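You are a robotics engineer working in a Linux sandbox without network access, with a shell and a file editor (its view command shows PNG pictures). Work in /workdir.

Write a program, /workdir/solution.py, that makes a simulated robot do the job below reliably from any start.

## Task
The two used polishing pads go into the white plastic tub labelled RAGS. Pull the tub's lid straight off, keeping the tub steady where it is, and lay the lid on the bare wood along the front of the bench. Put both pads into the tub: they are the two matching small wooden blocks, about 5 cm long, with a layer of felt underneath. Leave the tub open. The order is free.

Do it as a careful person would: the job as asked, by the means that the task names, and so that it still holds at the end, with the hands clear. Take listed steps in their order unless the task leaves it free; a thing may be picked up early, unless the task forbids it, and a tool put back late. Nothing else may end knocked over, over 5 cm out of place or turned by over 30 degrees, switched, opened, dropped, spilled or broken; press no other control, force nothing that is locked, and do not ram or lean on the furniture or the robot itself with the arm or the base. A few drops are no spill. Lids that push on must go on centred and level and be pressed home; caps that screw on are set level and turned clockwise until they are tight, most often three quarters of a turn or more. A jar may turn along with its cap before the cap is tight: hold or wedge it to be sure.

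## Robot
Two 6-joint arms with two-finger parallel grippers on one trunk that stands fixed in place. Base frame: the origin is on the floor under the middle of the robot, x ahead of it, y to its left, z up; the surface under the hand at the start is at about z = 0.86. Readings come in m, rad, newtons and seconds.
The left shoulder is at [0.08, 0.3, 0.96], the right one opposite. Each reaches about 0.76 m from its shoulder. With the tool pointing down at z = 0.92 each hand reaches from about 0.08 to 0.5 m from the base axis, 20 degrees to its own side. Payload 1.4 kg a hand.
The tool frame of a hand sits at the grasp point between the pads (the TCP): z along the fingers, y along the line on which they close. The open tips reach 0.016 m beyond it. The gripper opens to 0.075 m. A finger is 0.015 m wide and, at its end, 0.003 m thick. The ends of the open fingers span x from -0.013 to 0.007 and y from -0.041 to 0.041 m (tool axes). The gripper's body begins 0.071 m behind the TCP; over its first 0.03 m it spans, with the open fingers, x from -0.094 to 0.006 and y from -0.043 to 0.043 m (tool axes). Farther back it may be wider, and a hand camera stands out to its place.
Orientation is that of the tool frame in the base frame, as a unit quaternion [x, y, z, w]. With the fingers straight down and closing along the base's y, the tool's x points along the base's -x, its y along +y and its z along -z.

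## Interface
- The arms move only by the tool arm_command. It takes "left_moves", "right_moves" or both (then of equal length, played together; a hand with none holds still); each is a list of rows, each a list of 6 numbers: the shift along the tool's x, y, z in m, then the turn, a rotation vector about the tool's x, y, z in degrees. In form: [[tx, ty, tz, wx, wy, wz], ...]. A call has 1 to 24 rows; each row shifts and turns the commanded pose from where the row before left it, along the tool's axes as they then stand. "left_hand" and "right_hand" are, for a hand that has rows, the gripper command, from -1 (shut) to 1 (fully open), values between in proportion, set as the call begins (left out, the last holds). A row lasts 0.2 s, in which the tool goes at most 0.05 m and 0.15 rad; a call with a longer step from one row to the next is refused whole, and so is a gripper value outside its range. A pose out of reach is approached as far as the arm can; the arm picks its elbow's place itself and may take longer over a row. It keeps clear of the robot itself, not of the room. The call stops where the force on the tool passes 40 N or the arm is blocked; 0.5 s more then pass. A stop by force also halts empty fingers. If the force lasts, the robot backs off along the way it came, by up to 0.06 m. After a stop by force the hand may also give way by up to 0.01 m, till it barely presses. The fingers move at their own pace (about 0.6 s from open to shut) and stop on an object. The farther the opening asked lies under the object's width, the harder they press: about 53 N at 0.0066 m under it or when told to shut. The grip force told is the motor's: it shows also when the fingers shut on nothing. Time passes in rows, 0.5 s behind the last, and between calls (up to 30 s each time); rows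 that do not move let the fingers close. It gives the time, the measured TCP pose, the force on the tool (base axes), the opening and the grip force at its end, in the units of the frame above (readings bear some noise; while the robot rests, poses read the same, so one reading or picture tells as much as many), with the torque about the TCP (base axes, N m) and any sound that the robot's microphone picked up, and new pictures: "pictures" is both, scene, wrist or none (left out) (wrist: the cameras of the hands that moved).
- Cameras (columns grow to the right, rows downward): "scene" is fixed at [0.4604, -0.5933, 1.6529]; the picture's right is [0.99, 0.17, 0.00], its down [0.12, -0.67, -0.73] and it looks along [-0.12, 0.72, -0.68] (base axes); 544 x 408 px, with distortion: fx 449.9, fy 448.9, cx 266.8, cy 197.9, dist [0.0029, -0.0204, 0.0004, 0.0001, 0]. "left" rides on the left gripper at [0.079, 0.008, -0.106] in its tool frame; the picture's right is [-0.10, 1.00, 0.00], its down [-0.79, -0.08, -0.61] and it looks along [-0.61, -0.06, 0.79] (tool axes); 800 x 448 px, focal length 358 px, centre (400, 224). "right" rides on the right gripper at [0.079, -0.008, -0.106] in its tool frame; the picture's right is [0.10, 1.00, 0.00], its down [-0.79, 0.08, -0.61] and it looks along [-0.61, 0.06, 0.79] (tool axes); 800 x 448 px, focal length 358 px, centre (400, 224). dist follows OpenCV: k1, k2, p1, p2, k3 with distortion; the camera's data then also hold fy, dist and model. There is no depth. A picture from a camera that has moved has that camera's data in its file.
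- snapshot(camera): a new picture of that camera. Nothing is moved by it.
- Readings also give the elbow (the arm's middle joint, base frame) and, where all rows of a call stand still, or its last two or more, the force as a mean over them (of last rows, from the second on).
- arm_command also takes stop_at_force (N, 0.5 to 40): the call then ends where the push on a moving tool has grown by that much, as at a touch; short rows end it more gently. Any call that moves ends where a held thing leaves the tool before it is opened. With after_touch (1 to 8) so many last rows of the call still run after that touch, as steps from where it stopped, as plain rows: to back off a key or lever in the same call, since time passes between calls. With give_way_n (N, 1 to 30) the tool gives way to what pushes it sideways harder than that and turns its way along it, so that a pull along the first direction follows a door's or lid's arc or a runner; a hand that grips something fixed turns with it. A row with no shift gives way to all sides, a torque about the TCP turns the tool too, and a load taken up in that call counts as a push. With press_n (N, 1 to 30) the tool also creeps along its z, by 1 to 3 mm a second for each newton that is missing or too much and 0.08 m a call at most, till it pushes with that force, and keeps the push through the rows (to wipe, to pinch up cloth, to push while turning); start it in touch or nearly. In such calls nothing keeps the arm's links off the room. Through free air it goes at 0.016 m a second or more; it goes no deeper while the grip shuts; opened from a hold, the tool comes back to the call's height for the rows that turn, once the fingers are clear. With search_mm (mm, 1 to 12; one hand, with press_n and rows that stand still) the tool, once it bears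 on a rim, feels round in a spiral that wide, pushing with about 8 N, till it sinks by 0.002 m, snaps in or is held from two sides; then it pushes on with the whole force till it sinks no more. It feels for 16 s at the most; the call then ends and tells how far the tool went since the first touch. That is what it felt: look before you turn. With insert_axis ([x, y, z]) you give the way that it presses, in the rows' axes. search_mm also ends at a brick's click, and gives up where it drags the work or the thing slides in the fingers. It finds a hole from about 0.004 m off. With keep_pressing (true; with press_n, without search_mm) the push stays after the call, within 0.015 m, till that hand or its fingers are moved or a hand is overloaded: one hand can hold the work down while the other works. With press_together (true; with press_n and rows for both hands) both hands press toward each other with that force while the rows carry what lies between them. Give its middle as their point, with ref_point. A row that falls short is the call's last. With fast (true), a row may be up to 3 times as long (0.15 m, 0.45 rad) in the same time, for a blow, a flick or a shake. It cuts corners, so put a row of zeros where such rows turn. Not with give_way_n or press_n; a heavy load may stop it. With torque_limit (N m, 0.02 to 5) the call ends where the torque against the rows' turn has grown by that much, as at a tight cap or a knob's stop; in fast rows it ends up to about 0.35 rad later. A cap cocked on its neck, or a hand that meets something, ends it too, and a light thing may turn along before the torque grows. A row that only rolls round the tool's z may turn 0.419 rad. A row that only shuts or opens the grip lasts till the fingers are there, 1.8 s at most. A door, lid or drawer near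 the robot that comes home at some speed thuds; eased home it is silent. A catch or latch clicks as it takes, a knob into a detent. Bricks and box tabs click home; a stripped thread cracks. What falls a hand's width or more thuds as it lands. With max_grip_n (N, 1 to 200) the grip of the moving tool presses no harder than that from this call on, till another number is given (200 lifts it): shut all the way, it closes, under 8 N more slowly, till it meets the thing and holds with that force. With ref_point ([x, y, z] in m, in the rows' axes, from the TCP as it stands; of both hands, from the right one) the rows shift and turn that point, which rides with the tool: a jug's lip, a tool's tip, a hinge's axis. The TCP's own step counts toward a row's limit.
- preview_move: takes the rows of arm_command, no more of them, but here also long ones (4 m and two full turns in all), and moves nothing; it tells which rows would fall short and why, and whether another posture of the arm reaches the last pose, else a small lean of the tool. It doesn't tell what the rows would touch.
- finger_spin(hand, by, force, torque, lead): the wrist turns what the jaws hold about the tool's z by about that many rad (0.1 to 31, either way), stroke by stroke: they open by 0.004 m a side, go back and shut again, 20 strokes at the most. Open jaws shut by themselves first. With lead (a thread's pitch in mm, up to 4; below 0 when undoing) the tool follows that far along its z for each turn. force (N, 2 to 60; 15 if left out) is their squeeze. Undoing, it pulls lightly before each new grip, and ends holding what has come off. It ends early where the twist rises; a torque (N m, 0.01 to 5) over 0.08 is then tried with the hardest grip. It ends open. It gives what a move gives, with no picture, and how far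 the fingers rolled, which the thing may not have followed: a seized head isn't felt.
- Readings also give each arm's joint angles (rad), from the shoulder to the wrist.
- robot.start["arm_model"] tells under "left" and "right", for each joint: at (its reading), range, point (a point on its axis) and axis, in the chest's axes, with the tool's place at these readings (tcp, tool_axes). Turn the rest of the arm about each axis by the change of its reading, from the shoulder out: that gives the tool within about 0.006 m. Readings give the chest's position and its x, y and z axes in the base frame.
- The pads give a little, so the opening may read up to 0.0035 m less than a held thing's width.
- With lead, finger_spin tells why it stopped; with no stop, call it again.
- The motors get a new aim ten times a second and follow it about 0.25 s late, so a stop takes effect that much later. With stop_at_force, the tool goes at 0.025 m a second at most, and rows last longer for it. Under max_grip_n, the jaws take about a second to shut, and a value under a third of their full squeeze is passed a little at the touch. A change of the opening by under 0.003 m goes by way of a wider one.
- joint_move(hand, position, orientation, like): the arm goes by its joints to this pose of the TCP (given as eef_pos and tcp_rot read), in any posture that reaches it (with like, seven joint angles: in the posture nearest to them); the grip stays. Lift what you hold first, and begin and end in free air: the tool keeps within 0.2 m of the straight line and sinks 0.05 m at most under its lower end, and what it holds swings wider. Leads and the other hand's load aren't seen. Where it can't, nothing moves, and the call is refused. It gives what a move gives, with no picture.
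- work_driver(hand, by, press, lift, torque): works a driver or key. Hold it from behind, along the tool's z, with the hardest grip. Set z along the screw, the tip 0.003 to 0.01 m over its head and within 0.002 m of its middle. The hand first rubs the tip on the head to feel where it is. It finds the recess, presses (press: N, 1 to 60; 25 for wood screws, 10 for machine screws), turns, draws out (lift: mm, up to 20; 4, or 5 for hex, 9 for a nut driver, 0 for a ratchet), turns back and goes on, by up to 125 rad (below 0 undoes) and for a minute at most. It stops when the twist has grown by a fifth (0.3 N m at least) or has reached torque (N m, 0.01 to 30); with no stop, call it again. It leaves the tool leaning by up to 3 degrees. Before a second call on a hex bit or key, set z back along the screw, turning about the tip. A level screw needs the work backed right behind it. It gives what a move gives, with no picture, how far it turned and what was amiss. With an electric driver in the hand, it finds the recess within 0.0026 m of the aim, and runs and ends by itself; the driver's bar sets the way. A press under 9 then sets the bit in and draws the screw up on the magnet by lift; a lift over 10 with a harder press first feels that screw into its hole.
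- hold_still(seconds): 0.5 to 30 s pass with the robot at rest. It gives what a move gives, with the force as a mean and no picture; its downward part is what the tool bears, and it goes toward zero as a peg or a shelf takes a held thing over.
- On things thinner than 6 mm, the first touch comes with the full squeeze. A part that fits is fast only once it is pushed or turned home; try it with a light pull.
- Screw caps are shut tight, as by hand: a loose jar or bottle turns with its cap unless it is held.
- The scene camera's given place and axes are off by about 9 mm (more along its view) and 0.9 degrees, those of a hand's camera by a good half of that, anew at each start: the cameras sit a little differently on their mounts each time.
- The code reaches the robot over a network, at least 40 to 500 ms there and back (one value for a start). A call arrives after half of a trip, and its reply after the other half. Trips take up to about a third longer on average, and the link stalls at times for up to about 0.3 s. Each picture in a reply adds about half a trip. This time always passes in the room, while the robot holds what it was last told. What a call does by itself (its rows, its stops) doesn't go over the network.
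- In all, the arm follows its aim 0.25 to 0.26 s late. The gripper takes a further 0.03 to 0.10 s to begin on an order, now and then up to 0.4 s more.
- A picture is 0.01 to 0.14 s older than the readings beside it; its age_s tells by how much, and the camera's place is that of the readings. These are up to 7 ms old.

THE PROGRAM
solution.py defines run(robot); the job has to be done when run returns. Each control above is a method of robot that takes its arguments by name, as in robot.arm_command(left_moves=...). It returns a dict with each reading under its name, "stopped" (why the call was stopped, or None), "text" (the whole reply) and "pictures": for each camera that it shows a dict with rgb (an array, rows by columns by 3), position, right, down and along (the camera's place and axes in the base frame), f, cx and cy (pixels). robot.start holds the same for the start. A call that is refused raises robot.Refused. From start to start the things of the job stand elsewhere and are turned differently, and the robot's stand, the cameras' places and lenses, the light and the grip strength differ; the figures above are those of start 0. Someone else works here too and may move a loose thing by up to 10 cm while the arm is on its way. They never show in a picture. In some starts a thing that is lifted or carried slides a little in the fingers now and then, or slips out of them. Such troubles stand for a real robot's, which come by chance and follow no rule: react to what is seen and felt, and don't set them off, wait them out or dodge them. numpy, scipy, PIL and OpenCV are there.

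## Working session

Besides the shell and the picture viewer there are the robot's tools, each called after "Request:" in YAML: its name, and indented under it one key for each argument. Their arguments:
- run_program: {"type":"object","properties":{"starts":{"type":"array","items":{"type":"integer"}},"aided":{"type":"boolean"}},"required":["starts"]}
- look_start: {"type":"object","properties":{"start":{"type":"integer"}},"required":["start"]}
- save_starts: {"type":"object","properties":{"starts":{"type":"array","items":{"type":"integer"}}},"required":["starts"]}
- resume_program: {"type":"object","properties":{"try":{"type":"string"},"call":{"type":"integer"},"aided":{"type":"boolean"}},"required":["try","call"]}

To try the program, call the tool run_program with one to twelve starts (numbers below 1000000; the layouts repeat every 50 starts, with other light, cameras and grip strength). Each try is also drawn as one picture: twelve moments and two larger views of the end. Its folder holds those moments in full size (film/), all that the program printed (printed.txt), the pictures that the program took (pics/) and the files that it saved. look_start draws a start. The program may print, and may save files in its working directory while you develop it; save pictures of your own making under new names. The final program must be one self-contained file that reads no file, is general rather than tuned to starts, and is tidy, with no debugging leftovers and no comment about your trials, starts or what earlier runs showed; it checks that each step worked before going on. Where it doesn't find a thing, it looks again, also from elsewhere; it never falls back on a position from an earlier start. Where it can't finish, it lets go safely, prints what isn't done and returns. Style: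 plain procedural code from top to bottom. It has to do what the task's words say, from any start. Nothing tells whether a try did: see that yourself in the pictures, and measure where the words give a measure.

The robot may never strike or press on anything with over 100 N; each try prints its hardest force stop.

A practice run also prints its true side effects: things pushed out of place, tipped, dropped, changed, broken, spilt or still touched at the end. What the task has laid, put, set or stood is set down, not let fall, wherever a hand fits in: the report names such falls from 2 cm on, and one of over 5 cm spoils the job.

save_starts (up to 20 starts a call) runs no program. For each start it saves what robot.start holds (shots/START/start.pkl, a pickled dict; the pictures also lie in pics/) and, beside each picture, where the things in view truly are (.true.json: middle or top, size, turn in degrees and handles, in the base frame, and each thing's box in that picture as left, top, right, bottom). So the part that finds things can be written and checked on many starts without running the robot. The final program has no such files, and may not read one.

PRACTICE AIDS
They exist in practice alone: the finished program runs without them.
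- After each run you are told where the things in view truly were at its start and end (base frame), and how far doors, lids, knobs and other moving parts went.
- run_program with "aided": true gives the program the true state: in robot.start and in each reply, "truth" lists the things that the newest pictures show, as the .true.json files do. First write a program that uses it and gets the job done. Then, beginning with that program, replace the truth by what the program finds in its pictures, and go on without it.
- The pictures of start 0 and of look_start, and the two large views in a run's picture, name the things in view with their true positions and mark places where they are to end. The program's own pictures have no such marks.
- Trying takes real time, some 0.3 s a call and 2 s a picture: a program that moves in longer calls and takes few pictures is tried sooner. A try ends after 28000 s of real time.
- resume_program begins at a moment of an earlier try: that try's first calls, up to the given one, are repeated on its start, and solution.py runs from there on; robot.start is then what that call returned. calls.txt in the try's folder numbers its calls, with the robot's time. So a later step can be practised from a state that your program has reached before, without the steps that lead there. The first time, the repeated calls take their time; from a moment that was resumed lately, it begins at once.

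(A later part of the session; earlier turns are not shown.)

```bash
cd /workdir && cat src/d_plans.py src/e_looks.py
```

```text
# ---------------------------------------------------------------- planning

PRISING_HEIGHT = RIM - 0.0105
BACKING_HEIGHT = RIM - 0.02
BRACE_OPENING = 0.004
PRISING_TRIES = ((7, -0.06), (10, -0.06), (10, -0.11), (10, -0.01), (13, -0.08), (13, -0.03))
STAND_OFF = 0.09
LID_DRAW = 0.022
DEEP_BITE = 0.02
FORK_OPENING = 0.026
GENTLE_GRIP = 10

Hold = namedtuple("Hold", "face R shift height")


def shortfall(value, wanted):
    return np.maximum(1 - value / wanted, 0) ** 2


def strain(s, hand, p, R, wanted):
    """Zero where the arm takes these true poses with the wanted slack, and growing as the slack runs out."""
    return shortfall(slack(arm_angles(hand, *as_read(s, hand, p, R))), wanted)


def repitched(hold, pitch):
    """The same hold with the fingers at another pitch."""
    R = hold.R
    return hold._replace(R=attitude(np.arctan2(R[1, 2], R[0, 2]), pitch, np.sign(R[2, 1]) * np.pi / 2))


def wall(s, face):
    """Inward normal of one of the tub's four walls and its distance from the tub's middle."""
    return heading(s.tub[2] + face * np.pi / 2), TUB_HALF[face % 2]


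def off_wall(s, hold, distance):
    """The tool's pose with the fingertips that far short of a wall, and the hold's shift to the left of its middle.

    From afar the tool stands a little aside, so that its camera sees more of the tub.
    """
    R = hold.R
    inward, half = wall(s, hold.face)
    left = np.cross(UP, inward)
    corners = (finger_points(BRACE_OPENING)[:4] - TIP) @ np.swapaxes(R, -1, -2)
    lead = (corners @ inward).max(-1, keepdims=True)
    weights = np.exp((corners @ inward - lead) / 0.001)
    offset = (corners @ left * weights).sum(-1, keepdims=True) / weights.sum(-1, keepdims=True)
    touch = on_bench(s.tub, hold.height - BENCH) + (hold.shift - offset) * left - (half + lead) * inward - R @ TIP
    way = (0.65 * R[..., 2] + 0.35 * inward) * [1, 1, 0]
    return touch - distance * way / length(way)[..., None] + np.clip(distance - 0.02, 0, 0.04) * R[..., 0], R


def best_hold(s, hand, face, shift, prises):
    """The best way for a hand to press on a wall, with its cost."""
    if prises:
        skew, pitch, roll = combinations(np.radians(np.arange(-30, 31, 5)), PRISING_TRIES[0][1], [1, -1])
        cost = (skew / 0.3) ** 2
    else:
        skew, pitch, roll = combinations(np.radians(np.arange(-78, 79, 6)), np.linspace(-0.1, 0.5, 7), [1, -1])
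        cost = (skew / 1.15) ** 4 + 2 * pitch ** 2 + 9 * (skew * roll > 0.6) + 9 * (pitch > np.cos(skew))
    R = attitude(s.tub[2] + face * np.pi / 2 + skew, pitch, roll * np.pi / 2)
    hold = Hold(face, R, shift, PRISING_HEIGHT if prises else BACKING_HEIGHT)
    q, q_back = (arm_angles(hand, *off_wall(s, hold, distance)) for distance in (0, STAND_OFF))
    torques = joint_torques(hand, q, PRISING_TRIES[-1][0] * wall(s, face)[0])
    cost += 4 * shortfall(slack(q), 0.3) + 2 * shortfall(slack(q_back), 0.2)
    cost += 4 * shortfall(slack(q + torques / JOINT_STIFFNESS), 0.2)
    cost += 20 * np.maximum(np.abs(torques / JOINT_TORQUE).max(-1) - 0.7, 0) ** 2
    for angles in (q, q_back):
        centres, radii = arm_spheres(hand, angles, BRACE_OPENING)
        gap = np.minimum(room_gap(s, centres, radii).min(-1), tub_gap(s, centres, radii)[:, FINGER_POINTS:].min(-1))
        cost += 4 * shortfall(gap, 0.025)
    return cost.min(), hold._replace(R=R[cost.argmin()])


def plan_brace(s):
    """Choose the hand that lifts the lid, its wall, and how both hands meet the tub."""
    plans = []
    for hand in SIDE:
        for face in range(4):
            for share in (-1, -0.5, 0, 0.5, 1):
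                shift = share * (TUB_HALF[1 - face % 2] - 0.036)
                cost, hold = best_hold(s, hand, face, shift, True)
                back_cost, back_hold = best_hold(s, OTHER[hand], face + 2, -shift, False)
                cost += back_cost + 0.4 * share ** 2 + 0.7 * s.spent.count(hand)
                holds = {hand: hold, OTHER[hand]: back_hold}
                plans.append(SimpleNamespace(cost=cost, hand=hand, inward=wall(s, face)[0], holds=holds))
    return min(plans, key=lambda plan: plan.cost)


def other_pads(s, pad):
    return sorted(s.pads, key=lambda other: length((other - pad)[:2]))[1:]


def plan_grasp(s, hand, pad, like=None):
    """The best way for a hand to take a pad, much like an earlier grasp if one is given."""
    quarter, twist, pitch, short = combinations(
        range(4), np.linspace(-0.48, 0.48, 9), np.radians(np.arange(37, 106, 4)), [0, 0.012])
    azimuth = pad[2] + quarter * np.pi / 2 + twist
    R = attitude(azimuth, pitch)
    p = on_bench(pad, 0.011) - R @ TIP + (0.008 * np.cos(pitch) - short)[:, None] * heading(azimuth)
    cost = quarter % 2 * (0.8 + 100 * short) + 60 * short + 12 * twist ** 2 + 2 * (pitch - 1.15) ** 2
    if like:
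        cost += 100 * np.maximum(length(turn_vector(like.R.T @ R)) - 0.15, 0)
    for position in (p, p - 0.06 * R[..., 2]):
        centres, radii = arm_spheres(hand, arm_angles(hand, position, R), FULL_OPENING)
        cost += 4 * strain(s, hand, position, R, 0.25) + 3 * shortfall(tub_gap(s, centres, radii).min(-1), 0.04)
        cost += 3 * shortfall(room_gap(s, centres, radii)[:, 12:].min(-1), 0.02)
        cost += 2 * shortfall(pads_gap(other_pads(s, pad), centres, radii).min(-1), 0.015)
    i = cost.argmin()
    ends = on_bench(pad, PAD_SIZE[2] / 2) + np.outer([-0.011, 0.011], heading(pad[2]))
    return SimpleNamespace(cost=cost[i], hand=hand, p=p[i], R=R[i], azimuth=azimuth[i], pitch=pitch[i],
                           load=np.column_stack([(ends - p[i]) @ R[i], [0.024, 0.024]]),
                           width=PAD_SIZE[1 - quarter[i] % 2])


def pad_view_pose(s, pad, grasp):
    """A pose near the grasp from which the hand's camera looks well down on the pad."""
    swing, steeper, lift, back = combinations(
        [-0.4, -0.2, 0, 0.2, 0.4], [-0.15, 0, 0.15, 0.3, 0.45], [-0.02, 0, 0.025], [0.09, 0.11, 0.13, 0.15])
    R = attitude(grasp.azimuth + swing, grasp.pitch + steeper)
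    p = on_bench(pad, PAD_SIZE[2] / 2) - lift[:, None] * R[..., 0] - back[:, None] * R[..., 2]
    gaze = p + R @ s.mount[grasp.hand][0] - on_bench(pad)
    centres, radii = arm_spheres(grasp.hand, arm_angles(grasp.hand, p, R), FULL_OPENING)
    cost = swing ** 2 + steeper ** 2 + 5 * back + 3 * lift + 10 * shortfall(gaze[:, 2] / length(gaze), 0.65)
    cost += 4 * strain(s, grasp.hand, p, R, 0.2) + 3 * shortfall(tub_gap(s, centres, radii).min(-1), 0.05)
    cost += 3 * shortfall(room_gap(s, centres, radii).min(-1), 0.035)
    return p[cost.argmin()], R[cost.argmin()]


def tub_view_pose(s, hand, azimuth):
    """A pose short of the tub from which the hand's camera sees it beside the fingers and what they hold."""
    back, pitch, swing, aside = combinations(
        [0.12, 0.14, 0.17, 0.2], [0.65, 0.8, 0.95], [-0.5, -0.25, 0, 0.25, 0.5], [-1.2, -0.9, -0.6, 0.6, 0.9, 1.2])
    R = attitude(azimuth + swing + aside, pitch)
    p = on_bench(s.tub, TUB_HEIGHT + 0.07) - back[:, None] * heading(azimuth + swing)
    loops = np.vstack([rounded_loop(TUB_HALF, 0.018, height, (2, 2, 1))[0] for height in (0, TUB_HEIGHT)])
    eye, axes = s.mount[hand]
    seen = ((place(on_bench(s.tub), spin(2, s.tub[2]), loops) - p[:, None]) @ R - eye) @ axes
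    across, down = np.abs(seen[..., 0] / seen[..., 2]), seen[..., 1] / seen[..., 2]
    missed = (across < 0.3 + 1.1 * np.maximum(down, 0)) | (across > 1) | (np.abs(down) > 0.55)
    centres, radii = arm_spheres(hand, arm_angles(hand, p, R), FULL_OPENING)
    cost = 6 * missed.mean(1) + 4 * strain(s, hand, p, R, 0.2) + 5 * back + (swing + aside) ** 2
    cost += 4 * shortfall(tub_gap(s, centres, radii).min(-1), 0.06)
    return p[cost.argmin()], R[cost.argmin()]


def plan_release(s, hand, load, width):
    """The best way to hold a pad inside the tub, as deep as the hand fits with room to spare."""
    bearing = np.arctan2(s.tub[1] - 0.3 * SIDE[hand], s.tub[0] - 0.06)
    azimuth, pitch, roll, depth, short = combinations(
        bearing + np.linspace(-0.8, 0.8, 9), np.radians(np.arange(12, 70, 8)), np.linspace(-1.5, 1.5, 7),
        [-0.008, 0.002, 0.015, 0.03, 0.045], [0, 0.012])
    R = attitude(azimuth, pitch, roll)
    p = on_bench(s.tub, TUB_HEIGHT - depth) - R @ load[:, :3].mean(0) - short[:, None] * heading(azimuth)
    above = p + (depth + 0.055)[:, None] * UP
    cost = 0.3 * roll ** 2 - 12 * depth + 0.3 * (pitch - 0.9) ** 2
    cost += 3 * strain(s, hand, p, R, 0.25) + 3 * strain(s, hand, above, R, 0.25)
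    centres, radii = arm_spheres(hand, arm_angles(hand, p, R), width + 0.008, load)
    cost += 8 * shortfall(tub_gap(s, centres, radii, hollow=True).min(-1), 0.018)
    cost += 3 * shortfall(room_gap(s, centres, radii).min(-1), 0.025)
    i = cost.argmin()
    return SimpleNamespace(cost=cost[i], p=p[i], R=R[i], above=above[i], azimuth=azimuth[i])


def lid_spheres(lid, p, R):
    """Spheres, in tool axes, that cover a lid at (x, y, yaw) on the tub when the tool holds it at this pose."""
    grid = np.column_stack(combinations(*np.outer(LID_HALF - 0.008, [-1, -0.5, 0, 0.5, 1]), 0))
    points = place(on_bench(lid, TUB_HEIGHT + LID_THICKNESS / 2), spin(2, lid[2]), grid)
    return np.column_stack([(points - p) @ R, np.full(len(points), 0.008)])


def lay_poses(spots, level, half, shift):
    """Tool poses for laying the lid at spots (x, y, azimuth): its far edge down, its near edge down, the finger out.

    level is the tool's attitude when the lid is level and points along x; half is its half length that way.
    """
    ahead, left = heading(spots[..., 2]), heading(spots[..., 2] + np.pi / 2)
    far_edge = np.concatenate([spots[..., :2], 0 * spots[..., 2:] + BENCH], -1) + half * ahead + shift * left
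    span = 2 * half - DEEP_BITE
    poses = []
    for pitch, back, height in ((0.5, span * np.cos(0.5), span * np.sin(0.5) + 0.006),
                                (0.5, 2 * half - 0.018, 0.014), (0.7, 2 * half + 0.008, 0.013)):
        R = spin(2, spots[..., 2]) @ spin(1, pitch) @ level
        poses.append((far_edge - back * ahead + height * UP - R @ TIP, R))
    return poses


def not_bare(s, points):
    """From 0 to 1: how unlike bare wood the latest views show these points of the bench."""
    doubt = np.full(points.shape[:-1], 0.03)
    for view in s.views:
        pixels = project(view, points)
        strange = sample(view.colour, pixels)[..., WARM] < 0.6 * wood_colour(s, view)[WARM]
        doubt = np.where(in_sight(view, pixels), strange, doubt)
    return doubt


def plan_lay(s, hand, level, face, shift):
    """The nearest free place on the bare wood at which the hand can lay the lid: (x, y, azimuth)."""
    half = np.roll(LID_HALF, face)
    spots = np.column_stack(combinations(s.strip + np.array([-0.015, 0, 0.015]), np.arange(-0.6, 0.56, 0.02),
                                         np.linspace(-1.6, 1.6, 17)))
    outline = rounded_loop(half, 0.022, 0, (3, 3, 1))[0]
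    footprint = place(np.column_stack([spots[:, :2], np.full(len(spots), BENCH)]), spin(2, spots[:, 2]), outline)
    cost = 3 * np.abs(spots[:, 1] - s.tub[1]) + 15 * np.abs(footprint[..., 0] - s.strip).max(1)
    cost += 10 * shortfall(pads_gap(s.pads, footprint, 0).min(1), 0.07)
    cost += 10 * shortfall(tub_gap(s, footprint, 0).min(1), 0.07)
    cost += 10 * not_bare(s, footprint + 0.3 * (footprint - footprint.mean(1, keepdims=True))).mean(1)
    for p, R in lay_poses(spots, level, half[0], shift):
        q = arm_angles(hand, p, R)
        centres, radii = arm_spheres(hand, q, FORK_OPENING)
        cost += 4 * shortfall(slack(q), 0.25) + 5 * shortfall(tub_gap(s, centres, radii).min(-1), 0.06)
        cost += 5 * shortfall(pads_gap(s.pads, centres, radii).min(-1), 0.04)
        cost += 3 * shortfall(room_gap(s, centres, radii)[:, FINGER_POINTS:].min(-1), 0.015)
    return spots[cost.argmin()]


# ---------------------------------------------------------------- looking


def find_mount(s, hand):
    """The pose of a hand's camera in tool axes, from where it sees its own fingers."""
    view = make_view(s.robot.start["pictures"][hand])
    p, R = tool_pose(s, hand)
    camera = (view.camera[0] - p) @ R, R.T @ view.camera[1]
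    points, directions = finger_edges(opening_of(s, hand))
    pixels, normals = edge_pixels(view, points, directions, camera)
    strength = cv2.GaussianBlur(edge_profiles(view, pixels, normals, 50)[1], (9, 1), 2)
    shifts = np.column_stack(combinations(*[np.linspace(-0.015, 0.015, 41)] * 3))
    offsets = shifts @ edge_jacobian(view, points, normals, camera)[:, 3:].T
    columns = np.clip(np.round(2 * (offsets + 50)), 0, strength.shape[1] - 1).astype(int)
    step = np.r_[0, 0, 0, shifts[strength[np.arange(len(points)), columns].mean(1).argmax()]]
    step = fit_camera(view, lambda eye: (points, directions), camera, step, (4, 3, 2, 2), (0.028, 0.02))[1]
    return nudged(camera, step)


def hand_camera(s, hand, p, R):
    return p + R @ s.mount[hand][0], R @ s.mount[hand][1]


def take_view(s, camera, target=None):
    """A new view from a camera, with the parts of the robot marked that may cover the target."""
    view = make_view(listen(s, s.robot.snapshot(camera=camera))["pictures"][camera])
    if camera in SIDE:
        view.camera = hand_camera(s, camera, *tool_pose(s, camera))
    else:
        view.camera = view.camera[0] + s.scene_shift, view.camera[1]
    hide_robot(s, view, camera, 2 if target is None else (target - view.camera[0]) @ view.camera[1][:, 2])
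    if camera in SIDE:
        view.camera = hand_camera(s, camera, *true_pose(s, camera))
    return view


def sight(s, hand, view, edges, guesses, reach=0.02, shifts=0):
    """The likeliest fit of an outline in a hand's view: its score and the tool's pose in the thing's axes."""
    eye, axes = s.mount[hand]
    maps = edge_maps(view, 3)
    fits = []
    for guess in guesses:
        camera = camera_at(view, guess)
        rough = rough_fits(view, maps, edges, camera, reach, 3, [-0.08, -0.03, 0.03, 0.08], shifts)
        for _, step in sorted(rough, key=lambda fit: -fit[0])[:max(4, 12 // len(guesses))]:
            score, step = fit_camera(view, edges, camera, step, (7, 5, 4, 3, 2, 2), (0.07, 0.025))
            fits.append((score, nudged(camera, step)))
    expected = camera_at(view, np.mean(guesses, 0))[0]
    score, (t, R) = max(fits, key=lambda fit: fit[0] - length(fit[1][0] - expected))
    return score, (t - R @ axes.T @ eye, R @ axes.T)


def seen_place(s, hand, relative):
    """The (x, y, yaw) of a thing, from the tool's pose in its axes and the arm's readings."""
    p, R = tool_pose(s, hand)
    M = R @ relative[1].T
    yaw = np.arctan2(M[1, 0] - M[0, 1], M[0, 0] + M[1, 1])
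    return np.r_[(p - spin(2, yaw) @ relative[0])[:2], yaw]


def note_error(s, hand, thing, relative):
    """Remember how far a hand truly is from its readings, given its pose in a thing's axes."""
    p, R = tool_pose(s, hand)
    s.error[hand] = on_bench(thing) + spin(2, thing[2]) @ relative[0] - p, spin(2, thing[2]) @ relative[1] @ R.T


def nearby(thing, span):
    offsets = np.linspace(-span, span, 2 * round(span / 0.018) + 1)
    return thing + np.column_stack(combinations(offsets, offsets, 0))


def sight_tub(s, hands, edges, span):
    """Find the tub with the hands' cameras within span of where it is expected; returns how far off it was."""
    relatives = {}
    for hand in hands:
        view = take_view(s, hand, on_bench(s.tub, TUB_HEIGHT))
        score, relatives[hand] = sight(s, hand, view, edges, nearby(s.tub, span), 0.028)
        if score < TUB_SCORE:
            raise Setback(f"the {hand} camera does not show the tub where it was expected")
    offsets = np.array([seen_place(s, hand, relatives[hand]) for hand in hands]) - s.tub
    offsets[:, 2] = wrap(offsets[:, 2])
    if length(np.ptp(offsets[:, :2], axis=0)) > 0.05 or np.abs(offsets[:, 2]).max() > 0.25:
        raise Setback("the cameras disagree on where the tub stands")
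    offset = offsets.mean(0) * [1, 1, 0] * (span > 0.02)
    s.tub = s.tub + offset
    for hand in hands:
        note_error(s, hand, s.tub, relatives[hand])
    return offset


def tub_came_along(s, hand):
    """Whether the camera of the hand that has lifted the lid shows the tub still right under it."""
    view = take_view(s, hand, on_bench(s.tub, TUB_HEIGHT))
    score, (p, _) = sight(s, hand, view, open_tub_edges, nearby(s.tub, 0.018), 0.028)
    return score > TUB_SCORE and p[2] < TUB_HEIGHT + 0.012


def sight_pad(s, hand, pad, span):
    """Find a pad with a hand's camera within span of where it is expected; returns its (x, y, yaw)."""
    view = take_view(s, hand, on_bench(pad))
    guesses = [pad]
    if span:
        around = np.arange(-span, span, 0.003)
        guesses = find_pads(s, view, bench_grid(pad[0] + around, pad[1] + around), PAD_SCORE)[:1]
    if guesses:
        score, relative = sight(s, hand, view, pad_edges, guesses, 0.012, np.linspace(-0.03, 0.03, 7))
        if score > PAD_SCORE:
            pad = seen_place(s, hand, relative)
            note_error(s, hand, pad, relative)
            return pad
    raise Setback(f"the {hand} camera does not show the pad where it was expected")


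def strip_grid(s, step):
    return bench_grid(s.strip + np.arange(-0.14, 0.17, step), np.arange(-0.7, 0.6, step))


def find_tub(s, view):
    """Note where a view shows the bare wood and the tub; tells whether it shows both."""
    s.strip = s.strip or find_strip(view)
    if s.strip is None:
        return False
    outlines = [shut_tub_edges] * (not s.lid_off) + [open_tub_edges] * s.lid_loose
    fits = [(*fit, edges) for edges in outlines for fit in search(view, edges, strip_grid(s, 0.01), TUB_HEIGHT, 8)]
    fits = [fit for fit in fits if fit[0] > TUB_SCORE]
    if fits:
        _, tub, s.tub_edges = max(fits, key=lambda fit: fit[0])
        if s.tub is not None:
            tub[2] = s.tub[2] + wrap(tub[2] - s.tub[2], np.pi)
        s.tub = tub
        hide_tub(view, tub)
        s.views = [view]
    return bool(fits)


def find_lid(s, view):
    """Note where a view shows the lid lying on the bench, if it does."""
    if s.lid_loose and s.lid is None:
        places = strip_grid(s, 0.01)
        fits = search(view, lid_edges, places[lidlike(view, wood_colour(s, view), places)], LID_THICKNESS)
        if fits and fits[0][0] > LID_SCORE:
            s.lid, s.lid_off = fits[0][1], True


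def overlook(s, hand, aside):
    """A view of the bare wood from a hand's camera, set right by the tub where that shows in it."""
    forget_error(s, hand)
    p = np.array([max((s.strip or 0) - 0.22, 0.24), aside, 1.08])
    travel(s, hand, p, attitude(0.5 * np.arctan2(aside - 0.3 * SIDE[hand], 0.3), 1.05), rest=2,
           openings={hand: BRACE_OPENING})
    view = take_view(s, hand)
    if s.tub is not None:
        score, relative = sight(s, hand, view, s.tub_edges, nearby(s.tub, 0.04), 0.06)
        if score > TUB_SCORE:
            note_error(s, hand, s.tub, relative)
            view.camera = hand_camera(s, hand, *true_pose(s, hand))
            hide_tub(view, s.tub)
    return view


def overlooks(s):
    """Views of the bare wood from one place after the other, for as long as more are asked for."""
    for hand, asides in (("right", (-0.18, -0.34)), ("left", (0.12, 0.36))):
        if not len(s.load[hand]):
            for aside in asides:
                yield overlook(s, hand, aside)
            park(s, hand)


def look_for_tub(s):
    """Draw the empty hands back and find the tub, with the hands' cameras if the scene camera doesn't show it."""
    for hand in SIDE:
        back_off(s, hand)
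    for hand in SIDE:
        if not len(s.load[hand]):
            park(s, hand)
    scene = take_view(s, "scene")
    if find_tub(s, scene):
        return
    if s.lid_loose and not s.lid_off:  # a lid that lies askew spoils the outline; the hands look before they touch
        hide_tub(scene, s.tub)
        s.views = [scene]
    elif not any(find_tub(s, view) for view in overlooks(s)):
        raise Setback("the tub is not to be seen")


def look_over_bench(s):
    """Note where the pads and the loose lid lie on the bench, from more places till all have been seen."""
    first, pads = s.views[0], []
    find_lid(s, first)
    for view in chain(overlooks(s), [first]):
        places = strip_grid(s, 0.005)
        if view is not first:
            s.views.append(view)
            find_lid(s, view)
            places = places[length(places - view.camera[0]) < 0.6]
        for pad in find_pads(s, view, places, PAD_SCORE + 0.05):
            if all(length((pad - other)[:2]) > 0.04 for other in pads):
                pads.append(pad)
        s.pads = sorted(pads, key=lambda pad: missed_at(s, pad))
        if sum(missed_at(s, pad) < 2 for pad in pads) + s.stowed >= 2 and (s.lid is not None or not s.lid_loose):
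            break


def missed_at(s, pad):
    """How often a pad has been sought in vain at this place."""
    return sum(length((pad - miss)[:2]) < 0.035 for miss in s.misses)
```

```bash
cd /workdir && cat src/f_job.py; cat dev/z_log.py; cat dev/build.sh dev/sum.sh dev/lg.sh dev/ed.py
```

```text
# ---------------------------------------------------------------- the lid


def take_hold(s, hand, name, width, open_to, force=FULL_GRIP):
    """Shut the fingers on a thing of that width; on anything else, or nothing, they open again."""
    set_grip(s, hand, 0, force=force)
    if abs(opening_of(s, hand) + 0.001 - width) > 0.003 + 0.06 * width:
        set_grip(s, hand, open_to)
        raise Setback(f"the {hand} hand did not get hold of the {name}")
    s.held = SimpleNamespace(hand=hand, name=name, width=width, taken_at=true_pose(s, hand))


def check_hold(s):
    """Make sure that the held thing is still between the fingers."""
    held = s.held
    if opening_of(s, held.hand) < 0.0026:
        s.held, s.load[held.hand] = None, ()
        raise Setback(f"the {held.name} has slipped out of the {held.hand} hand")


def let_go(s, hand, opening):
    s.held, s.load[hand] = None, ()
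    set_grip(s, hand, opening)


def brace_tub(s, plan):
    """Bring both hands up to opposite walls and let their cameras measure where they stand."""
    for hand, hold in plan.holds.items():
        forget_error(s, hand)
        travel(s, hand, *off_wall(s, hold, STAND_OFF), rest=2, openings={hand: BRACE_OPENING})
    edges = open_tub_edges if s.lid_loose else shut_tub_edges
    offset = sight_tub(s, SIDE, edges, 0.054)
    if length(offset) > 0.045:
        raise Setback("the tub has been moved")
    s.scene_shift = s.scene_shift + offset
    for view in s.views:
        view.camera = view.camera[0] + offset, view.camera[1]
    s.strip += offset[0]
    s.pads = [pad + offset for pad in s.pads]
    settle(s, {hand: off_wall(s, hold, 0.06) for hand, hold in plan.holds.items()}, tries=2)
    sight_tub(s, SIDE, edges, 0.018)


def squeeze(s, plan, rests, force):
    """Press the tub between the hands, and a little down onto the bench; both must stay where they are."""
    press(s, rests, {plan.hand: force * plan.inward, OTHER[plan.hand]: -force * (plan.inward + 0.25 * UP)})
    if max(length(tool_pose(s, hand)[0] - arm_pose(hand, q)[0]) for hand, q in rests.items()) > 0.012:
        raise Setback("the fingers are sliding on the tub's walls")


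def feel_wall(s, hand, face):
    """Correct where a hand is taken to be by the wall that its fingertips touch."""
    inward, half = wall(s, face)
    tips = place(*true_pose(s, hand), finger_points(opening_of(s, hand))[:4])
    shift, twist = s.error[hand]
    s.error[hand] = shift - (half + ((tips - on_bench(s.tub)) @ inward).max()) * inward, twist


def loosen_lid(s, plan):
    """Steady the tub between the hands and spread one pair of fingers under the brim till the lid pops.

    These fingers point a little upward, so that the lower one holds the wall down while the upper one lifts.
    """
    holds = plan.holds
    for force, pitch in PRISING_TRIES:
        holds = {**holds, plan.hand: repitched(holds[plan.hand], pitch)}
        for distance, tries, near in ((0.009, 3, 0.0015), (0, 2, 0.0025)):
            settle(s, {hand: off_wall(s, hold, distance) for hand, hold in holds.items()}, tries=tries, near=near)
        rests = {hand: posture(s, hand) for hand in SIDE}
        try:
            squeeze(s, plan, rests, 4)
            if not s.lid_loose:
                squeeze(s, plan, rests, force)
            for opening in (0.011, 0.015, 0.02):
                if not s.lid_loose:
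                    set_grip(s, plan.hand, opening, rest=1)
            if s.lid_loose:  # a lid that is only just out of its seat snaps back
                set_grip(s, plan.hand, opening_of(s, plan.hand) + 0.007, rest=1)
            squeeze(s, plan, rests, 2)
            for hand, hold in holds.items():
                feel_wall(s, hand, hold.face)
        finally:
            press(s, rests, {hand: np.zeros(3) for hand in SIDE})
        if s.lid_loose:
            return
        shift_hand(s, plan.hand, -0.008 * plan.inward, rest=0)
        set_grip(s, plan.hand, BRACE_OPENING, rest=1)
    raise Setback("the lid has not come loose")


def push_lid_back(s, plan):
    """Slide a lid that lies askew on the tub toward the hand that is to take it, till its far edge is flush."""
    hand = OTHER[plan.hand]
    for distance, height in ((0.035, 0.003), (0.012, 0.003), (-0.002, 0.003), (0.01, 0.003), (0.002, -0.02)):
        settle(s, {hand: off_wall(s, plan.holds[hand]._replace(height=RIM + height), distance)}, tries=2)


def pinch_lid(s, plan, approach, force=FULL_GRIP):
    """Fork the level fingers round the lid's brim, by these distances from the wall, and shut them."""
    hand = plan.hand
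    hold = repitched(plan.holds[hand], 0)._replace(height=RIM + LID_THICKNESS / 2)
    glide(s, {hand: aim_at(s, hand, *off_wall(s, hold, approach[0]))}, openings={hand: FORK_OPENING})
    for distance in approach[1:]:
        settle(s, {hand: off_wall(s, hold, distance)}, tries=2)
    take_hold(s, hand, "lid", LID_THICKNESS, FORK_OPENING, force)
    s.load[hand] = lid_spheres(s.tub - s.lid_drawn * plan.inward, *true_pose(s, hand))
    s.lid_grip = spin(2, -s.tub[2] - hold.face * np.pi / 2) @ hold.R, hold.face, hold.shift


def draw_lid(s, plan):
    """Raise the lid a little by its narrow brim and rest it on the rim nearer to the hand, for a deeper grip."""
    p, R = s.held.taken_at
    try:
        for draw in (0, LID_DRAW):
            if not s.lid_loose:
                raise Setback("the lid has snapped shut again")
            settle(s, {plan.hand: (p - draw * plan.inward + 0.008 * UP, R)}, 0.005, tries=2, near=0.003)
            check_hold(s)
        s.lid_drawn = LID_DRAW
    finally:
        let_go(s, plan.hand, FORK_OPENING)


def lift_lid(s, plan):
    """Pull the lid straight up and take the steadying hand away; the lid goes back down if the tub comes with it."""
    hand, other, (p, R) = plan.hand, OTHER[plan.hand], s.held.taken_at
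    settle(s, {hand: (p + 0.04 * UP, R)}, tries=2, near=0.007)
    check_hold(s)
    if tub_came_along(s, hand):
        s.lid_loose = False
        settle(s, {hand: (p, R)}, tries=2)
        let_go(s, hand, FORK_OPENING)
        raise Setback("the lid has snapped shut again")
    settle(s, {other: off_wall(s, plan.holds[other], 0.06)}, tries=1)


def lay_lid(s):
    """Carry the lid to the bare wood, set its far edge down, lower its near edge and slip the finger out."""
    hand = s.held.hand
    park(s, OTHER[hand])
    level, face, shift = s.lid_grip
    spot = plan_lay(s, hand, level, face, shift)
    far_down, near_down, finger_out = lay_poses(spot, level, LID_HALF[face % 2], shift)
    forget_error(s, hand)
    travel(s, hand, far_down[0] + 0.035 * UP, far_down[1], step=0.025)
    check_hold(s)
    s.lid_off = True
    settle(s, {hand: (far_down[0] - 0.005 * UP, far_down[1])}, tries=1)
    let_go(s, hand, FORK_OPENING)
    for p, R in (near_down, finger_out, (finger_out[0] - 0.05 * finger_out[1][:, 2], finger_out[1])):
        glide(s, {hand: aim_at(s, hand, p, R)}, 0.008)


def take_off_lid(s):
    """Loosen the lid, or go on with one that has fallen back onto the tub; lift it and lay it down."""
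    plan = s.brace = s.brace if s.lid_loose else plan_brace(s)
    s.spent.append(plan.hand)
    brace_tub(s, plan)
    if s.lid_loose:
        push_lid_back(s, plan)
        approach = 0.05, 0.04, 0.015
    else:
        s.lid_drawn = 0
        loosen_lid(s, plan)
        set_grip(s, plan.hand, BRACE_OPENING, rest=1)
        shift_hand(s, plan.hand, -0.02 * plan.inward, 0.007, rest=0)
        approach = 0.02, 0.01
    if not s.lid_drawn:
        pinch_lid(s, plan, (*approach, -0.0015), GENTLE_GRIP)
        draw_lid(s, plan)
        approach = 0.02, 0.014
    pinch_lid(s, plan, (*approach, 0.0045))
    lift_lid(s, plan)
    lay_lid(s)


# ---------------------------------------------------------------- the pads


def pick_pad(s, pad):
    """Take a pad with the hand that can best bring it to the tub."""
    grasps = [plan_grasp(s, hand, pad) for hand in SIDE]
    grasp = min(grasps, key=lambda g: g.cost + plan_release(s, g.hand, g.load, g.width).cost)
    hand = grasp.hand
    park(s, OTHER[hand])
    s.misses.append(pad)
    forget_error(s, hand)
    for _ in range(3):
        travel(s, hand, *pad_view_pose(s, pad, grasp), rest=2, openings={hand: FULL_OPENING})
        expected, earlier = pad, grasp
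        pad = sight_pad(s, hand, pad, 0.07)
        grasp = plan_grasp(s, hand, pad)
        if length((pad - expected)[:2]) < 0.045 and length(turn_vector(grasp.R.T @ earlier.R)) < 0.5:
            break
    settle(s, {hand: (grasp.p - 0.05 * grasp.R[:, 2], grasp.R)}, 0.015, tries=2, near=0.005)
    pad = sight_pad(s, hand, pad, 0)
    grasp = plan_grasp(s, hand, pad, grasp)
    s.pads = other_pads(s, pad)
    settle(s, {hand: (grasp.p - 0.035 * grasp.R[:, 2], grasp.R)}, tries=1, near=0.003)
    settle(s, {hand: (grasp.p, grasp.R)}, tries=2, near=0.003)
    take_hold(s, hand, "pad", grasp.width, FULL_OPENING)
    s.load[hand] = grasp.load
    s.misses.pop()
    shift_hand(s, hand, 0.01 * UP - 0.045 * grasp.R[:, 2], 0.015)
    check_hold(s)


def stow_pad(s):
    """Lower the held pad into the tub as far as the hand fits, and let go."""
    hand, width = s.held.hand, s.held.width
    forget_error(s, hand)
    release = plan_release(s, hand, s.load[hand], width)
    travel(s, hand, *tub_view_pose(s, hand, release.azimuth), rest=2)
    check_hold(s)
    sight_tub(s, [hand], open_tub_edges, 0.036)
    release = plan_release(s, hand, s.load[hand], width)
    travel(s, hand, release.above, release.R, step=0.02)
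    settle(s, {hand: (release.above, release.R)}, tries=2, near=0.003)
    check_hold(s)
    settle(s, {hand: (release.p, release.R)}, tries=1)
    check_hold(s)
    miss = true_pose(s, hand)[0] - release.p
    if length(miss[:2]) > 0.012 or miss[2] > 0.015:
        raise Setback("the pad did not get into the tub's mouth")
    s.stowed += 1
    let_go(s, hand, width + 0.012)
    glide(s, {hand: aim_at(s, hand, release.above, release.R)}, 0.015)


# ---------------------------------------------------------------- the job


def wake(robot):
    """The state of the job as it begins."""
    s = SimpleNamespace(robot=robot, reading=robot.start, lid_loose=False, scene_shift=np.zeros(3), views=[],
                        strip=None, tub=None, tub_edges=None, lid=None, pads=[], held=None, lid_grip=None, brace=None, lid_drawn=0,
                        lid_off=False, stowed=0, spent=[], misses=[], adrift=set())
    s.aim = {hand: tool_pose(s, hand) for hand in SIDE}
    s.error = {hand: (np.zeros(3), np.eye(3)) for hand in SIDE}
    s.sag = {hand: np.zeros(6) for hand in SIDE}
    s.load = {hand: () for hand in SIDE}
    s.mount = {hand: find_mount(s, hand) for hand in SIDE}
    return s


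def work_on(s):
    """Look at how things stand and do the next part of the job; tells whether there was one."""
    if s.held:
        set_grip(s, s.held.hand, 0)
        check_hold(s)
    look_for_tub(s)
    if s.held:
        (lay_lid if s.held.name == "lid" else stow_pad)(s)
        return True
    look_over_bench(s)
    if not s.lid_off:
        take_off_lid(s)
    elif s.pads and s.stowed < 2:
        pick_pad(s, s.pads[0])
        stow_pad(s)
    else:
        return False
    return True


def put_back(s):
    """Set the held thing down where it was taken, or failing that leave it low over the bench."""
    hand, (p, R) = s.held.hand, s.held.taken_at
    with suppress(Setback):
        back_off(s, hand)
        travel(s, hand, p + 0.04 * UP, R, step=0.02)
        glide(s, {hand: aim_at(s, hand, p + 0.003 * UP, R)})
    let_go(s, hand, s.held.width + 0.02)


def run(robot):
    s = wake(robot)
    find_tub(s, take_view(s, "scene"))
    with suppress(Setback):
        glide(s, {hand: (s.aim[hand][0] + 0.025 * UP, s.aim[hand][1]) for hand in SIDE}, rest=0)
    troubles = []
    for _ in range(14):
        try:
            if not work_on(s):
                break
        except Setback as trouble:
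            print(f"Setback: {trouble}.")
            troubles.append(str(trouble))
            if troubles.count(str(trouble)) > 3:
                break
    if s.held:
        with suppress(Setback):
            put_back(s)
    for hand in SIDE:
        with suppress(Setback):
            park(s, hand)
    if not s.lid_off:
        print("Not done: the lid is still on the tub.")
    elif s.lid is None:
        print("Not done for certain: the lid is off, but it has not been seen lying on the bare wood.")
    if s.stowed < 2:
        print(f"Not done: {2 - s.stowed} of the two pads did not get into the tub.")


# ======== development add-on
import pickle, time, traceback
from PIL import Image
np.set_printoptions(precision=3, suppress=True, linewidth=200)
D = SimpleNamespace(n=0, calls=0, truth={}, s=None, depth=0, t=0)
def log(*a):
    with open("log.txt", "a") as f: print(f"[{D.calls} t={D.t:.0f}]", *a, file=f)
def _truth(r):
    for t in r.get("truth") or []: D.truth[t["name"]] = t
def T(name):
    t = D.truth.get(name)
    return None if t is None else np.r_[t["centre"][:2], np.radians(t["yaw"])]
def things():
    return " ".join(f"{k[-7:]}:{D.truth[k]['centre']}y{D.truth[k]['yaw']:.0f}t{D.truth[k]['tilt']}" for k in ("white tub", "white tub lid", "felt oil pad", "felt wax pad") if k in D.truth)
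class Proxy:
    def __init__(self, robot): self.r = robot; self.start = robot.start; self.Refused = robot.Refused; _truth(robot.start)
    def snapshot(self, camera):
        r = self.r.snapshot(camera=camera); D.calls += 1; _truth(r); D.pic = r["pictures"][camera]; D.snap = {k: v for k, v in r.items() if k != "pictures"}; return r
    def arm_command(self, **kw):
        r = self.r.arm_command(**kw); D.calls += 1; D.t = r["t"]
        if "out of reach" in r["text"]: log("   !", [l for l in r["text"].splitlines() if "out of reach" in l])
        if r["stopped"] or r.get("heard"): log("   !", r["stopped"], r.get("heard"))
        return r
    def joint_move(self, **kw):
        r = self.r.joint_move(**kw); D.calls += 1; D.t = r["t"]; log("  rebase", kw["hand"], r["stopped"]); return r
    def __getattr__(self, k): return getattr(self.r, k)
def state(s):
    return {k: v for k, v in vars(s).items() if k not in ("robot", "scene", "reading", "views", "tub_edges", "brace")} | {"reading": {k: v for k, v in s.reading.items() if k != "pictures"}}
_take_view = take_view
def take_view(s, camera, target=None):
    v = _take_view(s, camera, target); D.n += 1
    pickle.dump(dict(pic=D.pic, camera=camera, target=target, s=state(s), truth=dict(D.truth), snap=D.snap, stage=D.stage), open(f"v{D.n:02d}.pkl", "wb"))
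    D.view = v
    return v
_sight = sight
def sight(s, hand, view, edges, guesses, *a, **k):
    t0 = time.process_time(); score, rel = _sight(s, hand, view, edges, guesses, *a, **k)
    here = seen_place(s, hand, rel); M = rel[1] @ tool_pose(s, hand)[1].T
    names = ["felt oil pad", "felt wax pad"] if edges is pad_edges else ["white tub"]
    tr = min([T(n) for n in names if T(n) is not None] or [here], key=lambda t: length((t - here)[:2]))
    log(f"  v{D.n:02d} sight {hand} {edges.__name__} score {score:.2f} h {rel[0][2]:.3f} at {here} vs truth {((here - tr)[:2] * 1000).round()} {np.degrees(wrap(here[2] - tr[2], np.pi)):.0f}deg dz {(rel[0][2] + BENCH - tool_pose(s, hand)[0][2]) * 1000:.1f} tilt {np.degrees(np.arccos(M[2, 2])):.1f} ({time.process_time() - t0:.1f}s)")
    im = D.pic["rgb"].copy(); m = view.hidden > 0; im[m] = (im[m] * 0.7 + [0, 0, 50]).astype(np.uint8)
    cam = rel[0] + rel[1] @ s.mount[hand][0], rel[1] @ s.mount[hand][1]
    for u in project(view, edges(cam[0])[0], cam): cv2.circle(im, tuple(int(round(v)) for v in np.clip(u, -999, 9999)), 1, (0, 255, 0), -1)
    Image.fromarray(im).save(f"v{D.n:02d}.png")
    return score, rel
D.stage = ""
def traced(name, look):
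    f = globals()[name]
    def g(s, *a, **k):
        log(name, *[x for x in a if isinstance(x, (str, float))]); D.stage = name
        pickle.dump((state(s), [x for x in a if isinstance(x, np.ndarray)]), open(f"s{D.calls}_{name}.pkl", "wb"))
        try:
            return f(s, *a, **k)
        except Setback as e:
            log("  SETBACK in", name, e); raise
        finally:
            if look and AIDED: s.robot.snapshot(camera="scene"); log("  after", name, things(), "w", [round(opening_of(s, h), 4) for h in SIDE])
    globals()[name] = g
for _n, _l in (("look_for_tub", 0), ("look_over_bench", 0), ("brace_tub", 1), ("loosen_lid", 1), ("push_lid_back", 1), ("pinch_lid", 1), ("lift_lid", 1), ("draw_lid", 1), ("lay_lid", 1), ("pick_pad", 1), ("stow_pad", 1)):
    if _n in globals(): traced(_n, _l)
_plan_brace = plan_brace
def plan_brace(s):
    P = _plan_brace(s)
    log("  plan", f"{P.cost:.2f}", P.hand, {h: (round(np.degrees(wrap(s.tub[2] + f * np.pi / 2))), "skew", round(np.degrees(np.arcsin(np.cross(wall(s, f)[0], R[:, 2])[2]))), "pitch", float(round(-R[2, 2], 2)), "roll", round(R[2, 1]), "shift", float(round(sh, 3)), "half", float(wall(s, f)[1])) for h, (f, R, sh, _) in P.holds.items()})
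    return P
_press = press
def press(s, rests, forces, *a, **k):
    _press(s, rests, forces, *a, **k)
    log("  press", {h: ((tool_pose(s, h)[0] + tool_pose(s, h)[1] @ TIP - arm_pose(h, rests[h])[0] - arm_pose(h, rests[h])[1] @ TIP) * 1000).round(1) for h in rests}, {h: np.round(s.reading[h + "_wrist_force"]) for h in rests})
_set_grip = set_grip
def set_grip(s, hand, opening, *a, **k):
    _set_grip(s, hand, opening, *a, **k)
    log("  grip", hand, round(opening, 3), "->", opening_of(s, hand), s.reading[hand + "_grip_force"], "true tcp", true_pose(s, hand)[0].round(4))
_plan_lay = plan_lay
def plan_lay(s, *a):
    spot = _plan_lay(s, *a); log("  lay at", spot, "strip", round(s.strip, 3)); return spot
_find_pads = find_pads
def find_pads(s, view, places, least):
    D.fits = None; pads = _find_pads(s, view, places, least)
    tr = [T(n) for n in ("felt oil pad", "felt wax pad") if T(n) is not None]
    def err(p):
        e = min([np.r_[(p - t)[:2] * 1000, np.degrees(wrap(p[2] - t[2], np.pi))].round() for t in tr] or [np.full(3, 999)], key=lambda e: length(e[:2]))
        return e if length(e[:2]) < 45 else f"FALSE{p.round(2)}"
    log(f"  v{D.n:02d} pads {len(pads)}:", *[f"{a:.2f}{err(b)}" for a, b in (D.fits or [])[:4]])
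    return pads
_search = search
def search(view, edges, *a, **k):
    D.fits = _search(view, edges, *a, **k)
    if edges is not pad_edges and D.fits: log(f"  v{D.n:02d} search", edges.__name__, [round(float(a), 2) for a, b in D.fits[:3]], D.fits[0][1])
    return D.fits
_play = play
def play(s, paths, rest=1, openings=None, **k):
    before = {h: (arm_angles(h, *s.aim[h]), posture(s, h)) for h in SIDE}
    _play(s, paths, rest, openings, **k)
    with open("moves.txt", "a") as f:
        for h in SIDE:
            print(D.calls, D.stage or "-", h, len(paths[h][0]) if h in paths else 0, rest, *np.r_[before[h][0], before[h][1], arm_angles(h, *s.aim[h]), posture(s, h)].round(5), file=f)
_settle = settle
def settle(s, goals, *a, **k):
    n = D.calls; _settle(s, goals, *a, **k)
    log("  settle", D.calls - n, {h: ((true_pose(s, h)[0] - g[0]) * 1000).round() for h, g in goals.items()})
_plan_grasp = plan_grasp
def plan_grasp(s, hand, *a):
    g = _plan_grasp(s, hand, *a); log("  grasp", hand, f"cost {g.cost:.2f} az {g.azimuth:.2f} pitch {g.pitch:.2f} w {g.width}"); return g
_plan_release = plan_release
def plan_release(s, hand, *a):
    g = _plan_release(s, hand, *a); log("  release", hand, f"cost {g.cost:.2f} depth {g.above[2] - g.p[2] - 0.055:.3f} pitch {-np.arcsin(g.R[2, 2]):.2f}"); return g
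_run = run
def run(robot):
    global AIDED
    AIDED = "truth" in robot.start
    try:
        _run(Proxy(robot))
    except Exception:
        log(traceback.format_exc()); print("CRASH", traceback.format_exc()[-400:])
    log("end", things())
#!/bin/bash
cd /workdir; cat src/[a-y]_*.py "$@" > solution.py; python3 -c "import ast;ast.parse(open('solution.py').read())"; wc -l solution.py
#!/bin/bash
# short summary of runs: dev/sum.sh 036
cd /workdir; for d in runs/$1_*; do echo "== $d"; grep -h "SETBACK\|  ! \|plan \|Error\| end " $d/log.txt | grep -v "None thud" | sed 's/np.float64//g; s/'"'"'//g' | cut -c1-${2:-210}; done
#!/bin/bash
# dev/lg.sh RUN FROM TO [width]: log lines of calls FROM..TO
sed 's/np.float64//g; s/array//g; s/'"'"'//g' /workdir/runs/$1/log.txt | awk -F'[][ ]' -v a=$2 -v b=$3 '$2>=a && $2<=b' | cut -c1-${4:-170}
def sub(t, a, b, n=1):
    assert a in t, a
    return t.replace(a, b) if n == 0 else t.replace(a, b, n)
def cut(t, first, last, new):
    a = t.index(first); b = t.index(last, a) if last else len(t)
    return t[:a] + new + t[b:]
```

Request:
run_program:
  starts: [26]
  aided: true

```text
start 26: the program ran to its end; ended at 270 s after 140 calls; force stops 0; side effects: none; picture: runs/055_start26/film.png
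truly, at the start (base frame, m): white tub middle [0.507, 0.127, 0.935], turned -62.0 degrees; felt oil pad middle [0.569, -0.152, 0.874], turned 164.0 degrees; felt wax pad middle [0.433, -0.142, 0.874], turned -105.0 degrees; white tub lid middle [0.507, 0.127, 1.014], turned -62.0 degrees; oil dish middle [0.695, 0.28, 0.874], turned -90.0 degrees; sanding block middle [0.715, 0.37, 0.878], turned -2.0 degrees; guitar bridge middle [0.695, -0.115, 0.869], turned -10.0 degrees; bone nut blank middle [0.735, 0.195, 0.866], turned -82.0 degrees; second new fret middle [0.701, 0.565, 0.894], slid to 0.0 (shut 0.0, open 0.002); D tuning key middle [0.799, 0.265, 0.905], turned to -0.0 degrees (shut 0.0, open 360.0); steel screw dish middle [0.695, -0.015, 0.872], turned -90.0 degrees; A tuning key middle [0.799, 0.23, 0.914], turned to -0.0 degrees (shut 0.0, open 360.0); low E tuning key middle [0.799, 0.195, 0.922], turned to -0.0 degrees (shut 0.0, open 360.0); third new fret middle [0.733, 0.565, 0.894], slid to 0.0 (shut 0.0, open 0.002); practice fingerboard middle [0.745, 0.565, 0.875], turned -90.0 degrees; fret hammer middle [0.775, 0.475, 0.87], turned 0.0 degrees
truly, at the end (base frame, m): white tub middle [0.525, 0.124, 0.935], turned -61.0 degrees; bench front strip top [0.505, -0.55, 0.86], turned -90.0 degrees; felt wax pad middle [0.507, 0.139, 0.88], turned -145.0 degrees; white tub lid middle [0.511, -0.304, 0.863], turned -161.0 degrees
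truly, parts that move: second new fret slides from 0 (shut) to 2 (open) mm: 0 at the start, 0 to 0 on the way, 0 at the end; D tuning key turns from 0 (shut) to 360 (open) degrees: -0 at the start, -0 to -0 on the way, -0 at the end; A tuning key turns from 0 (shut) to 360 (open) degrees: -0 at the start, -0 to -0 on the way, -0 at the end; low E tuning key turns from 0 (shut) to 360 (open) degrees: -0 at the start, -0 to -0 on the way, -0 at the end; third new fret slides from 0 (shut) to 2 (open) mm: 0 at the start, 0 to 0 on the way, 0 at the end; high E tuning key turns from 0 (shut) to 360 (open) degrees: 0 at the start, 0 to 0 on the way, 0 at the end; B tuning key turns from 0 (shut) to 360 (open) degrees: 0 at the start, 0 to 0 on the way, 0 at the end; G tuning key turns from 0 (shut) to 360 (open) degrees: 0 at the start, 0 to 0 on the way, 0 at the end
Setback: the fingers are sliding on the tub's walls.
```

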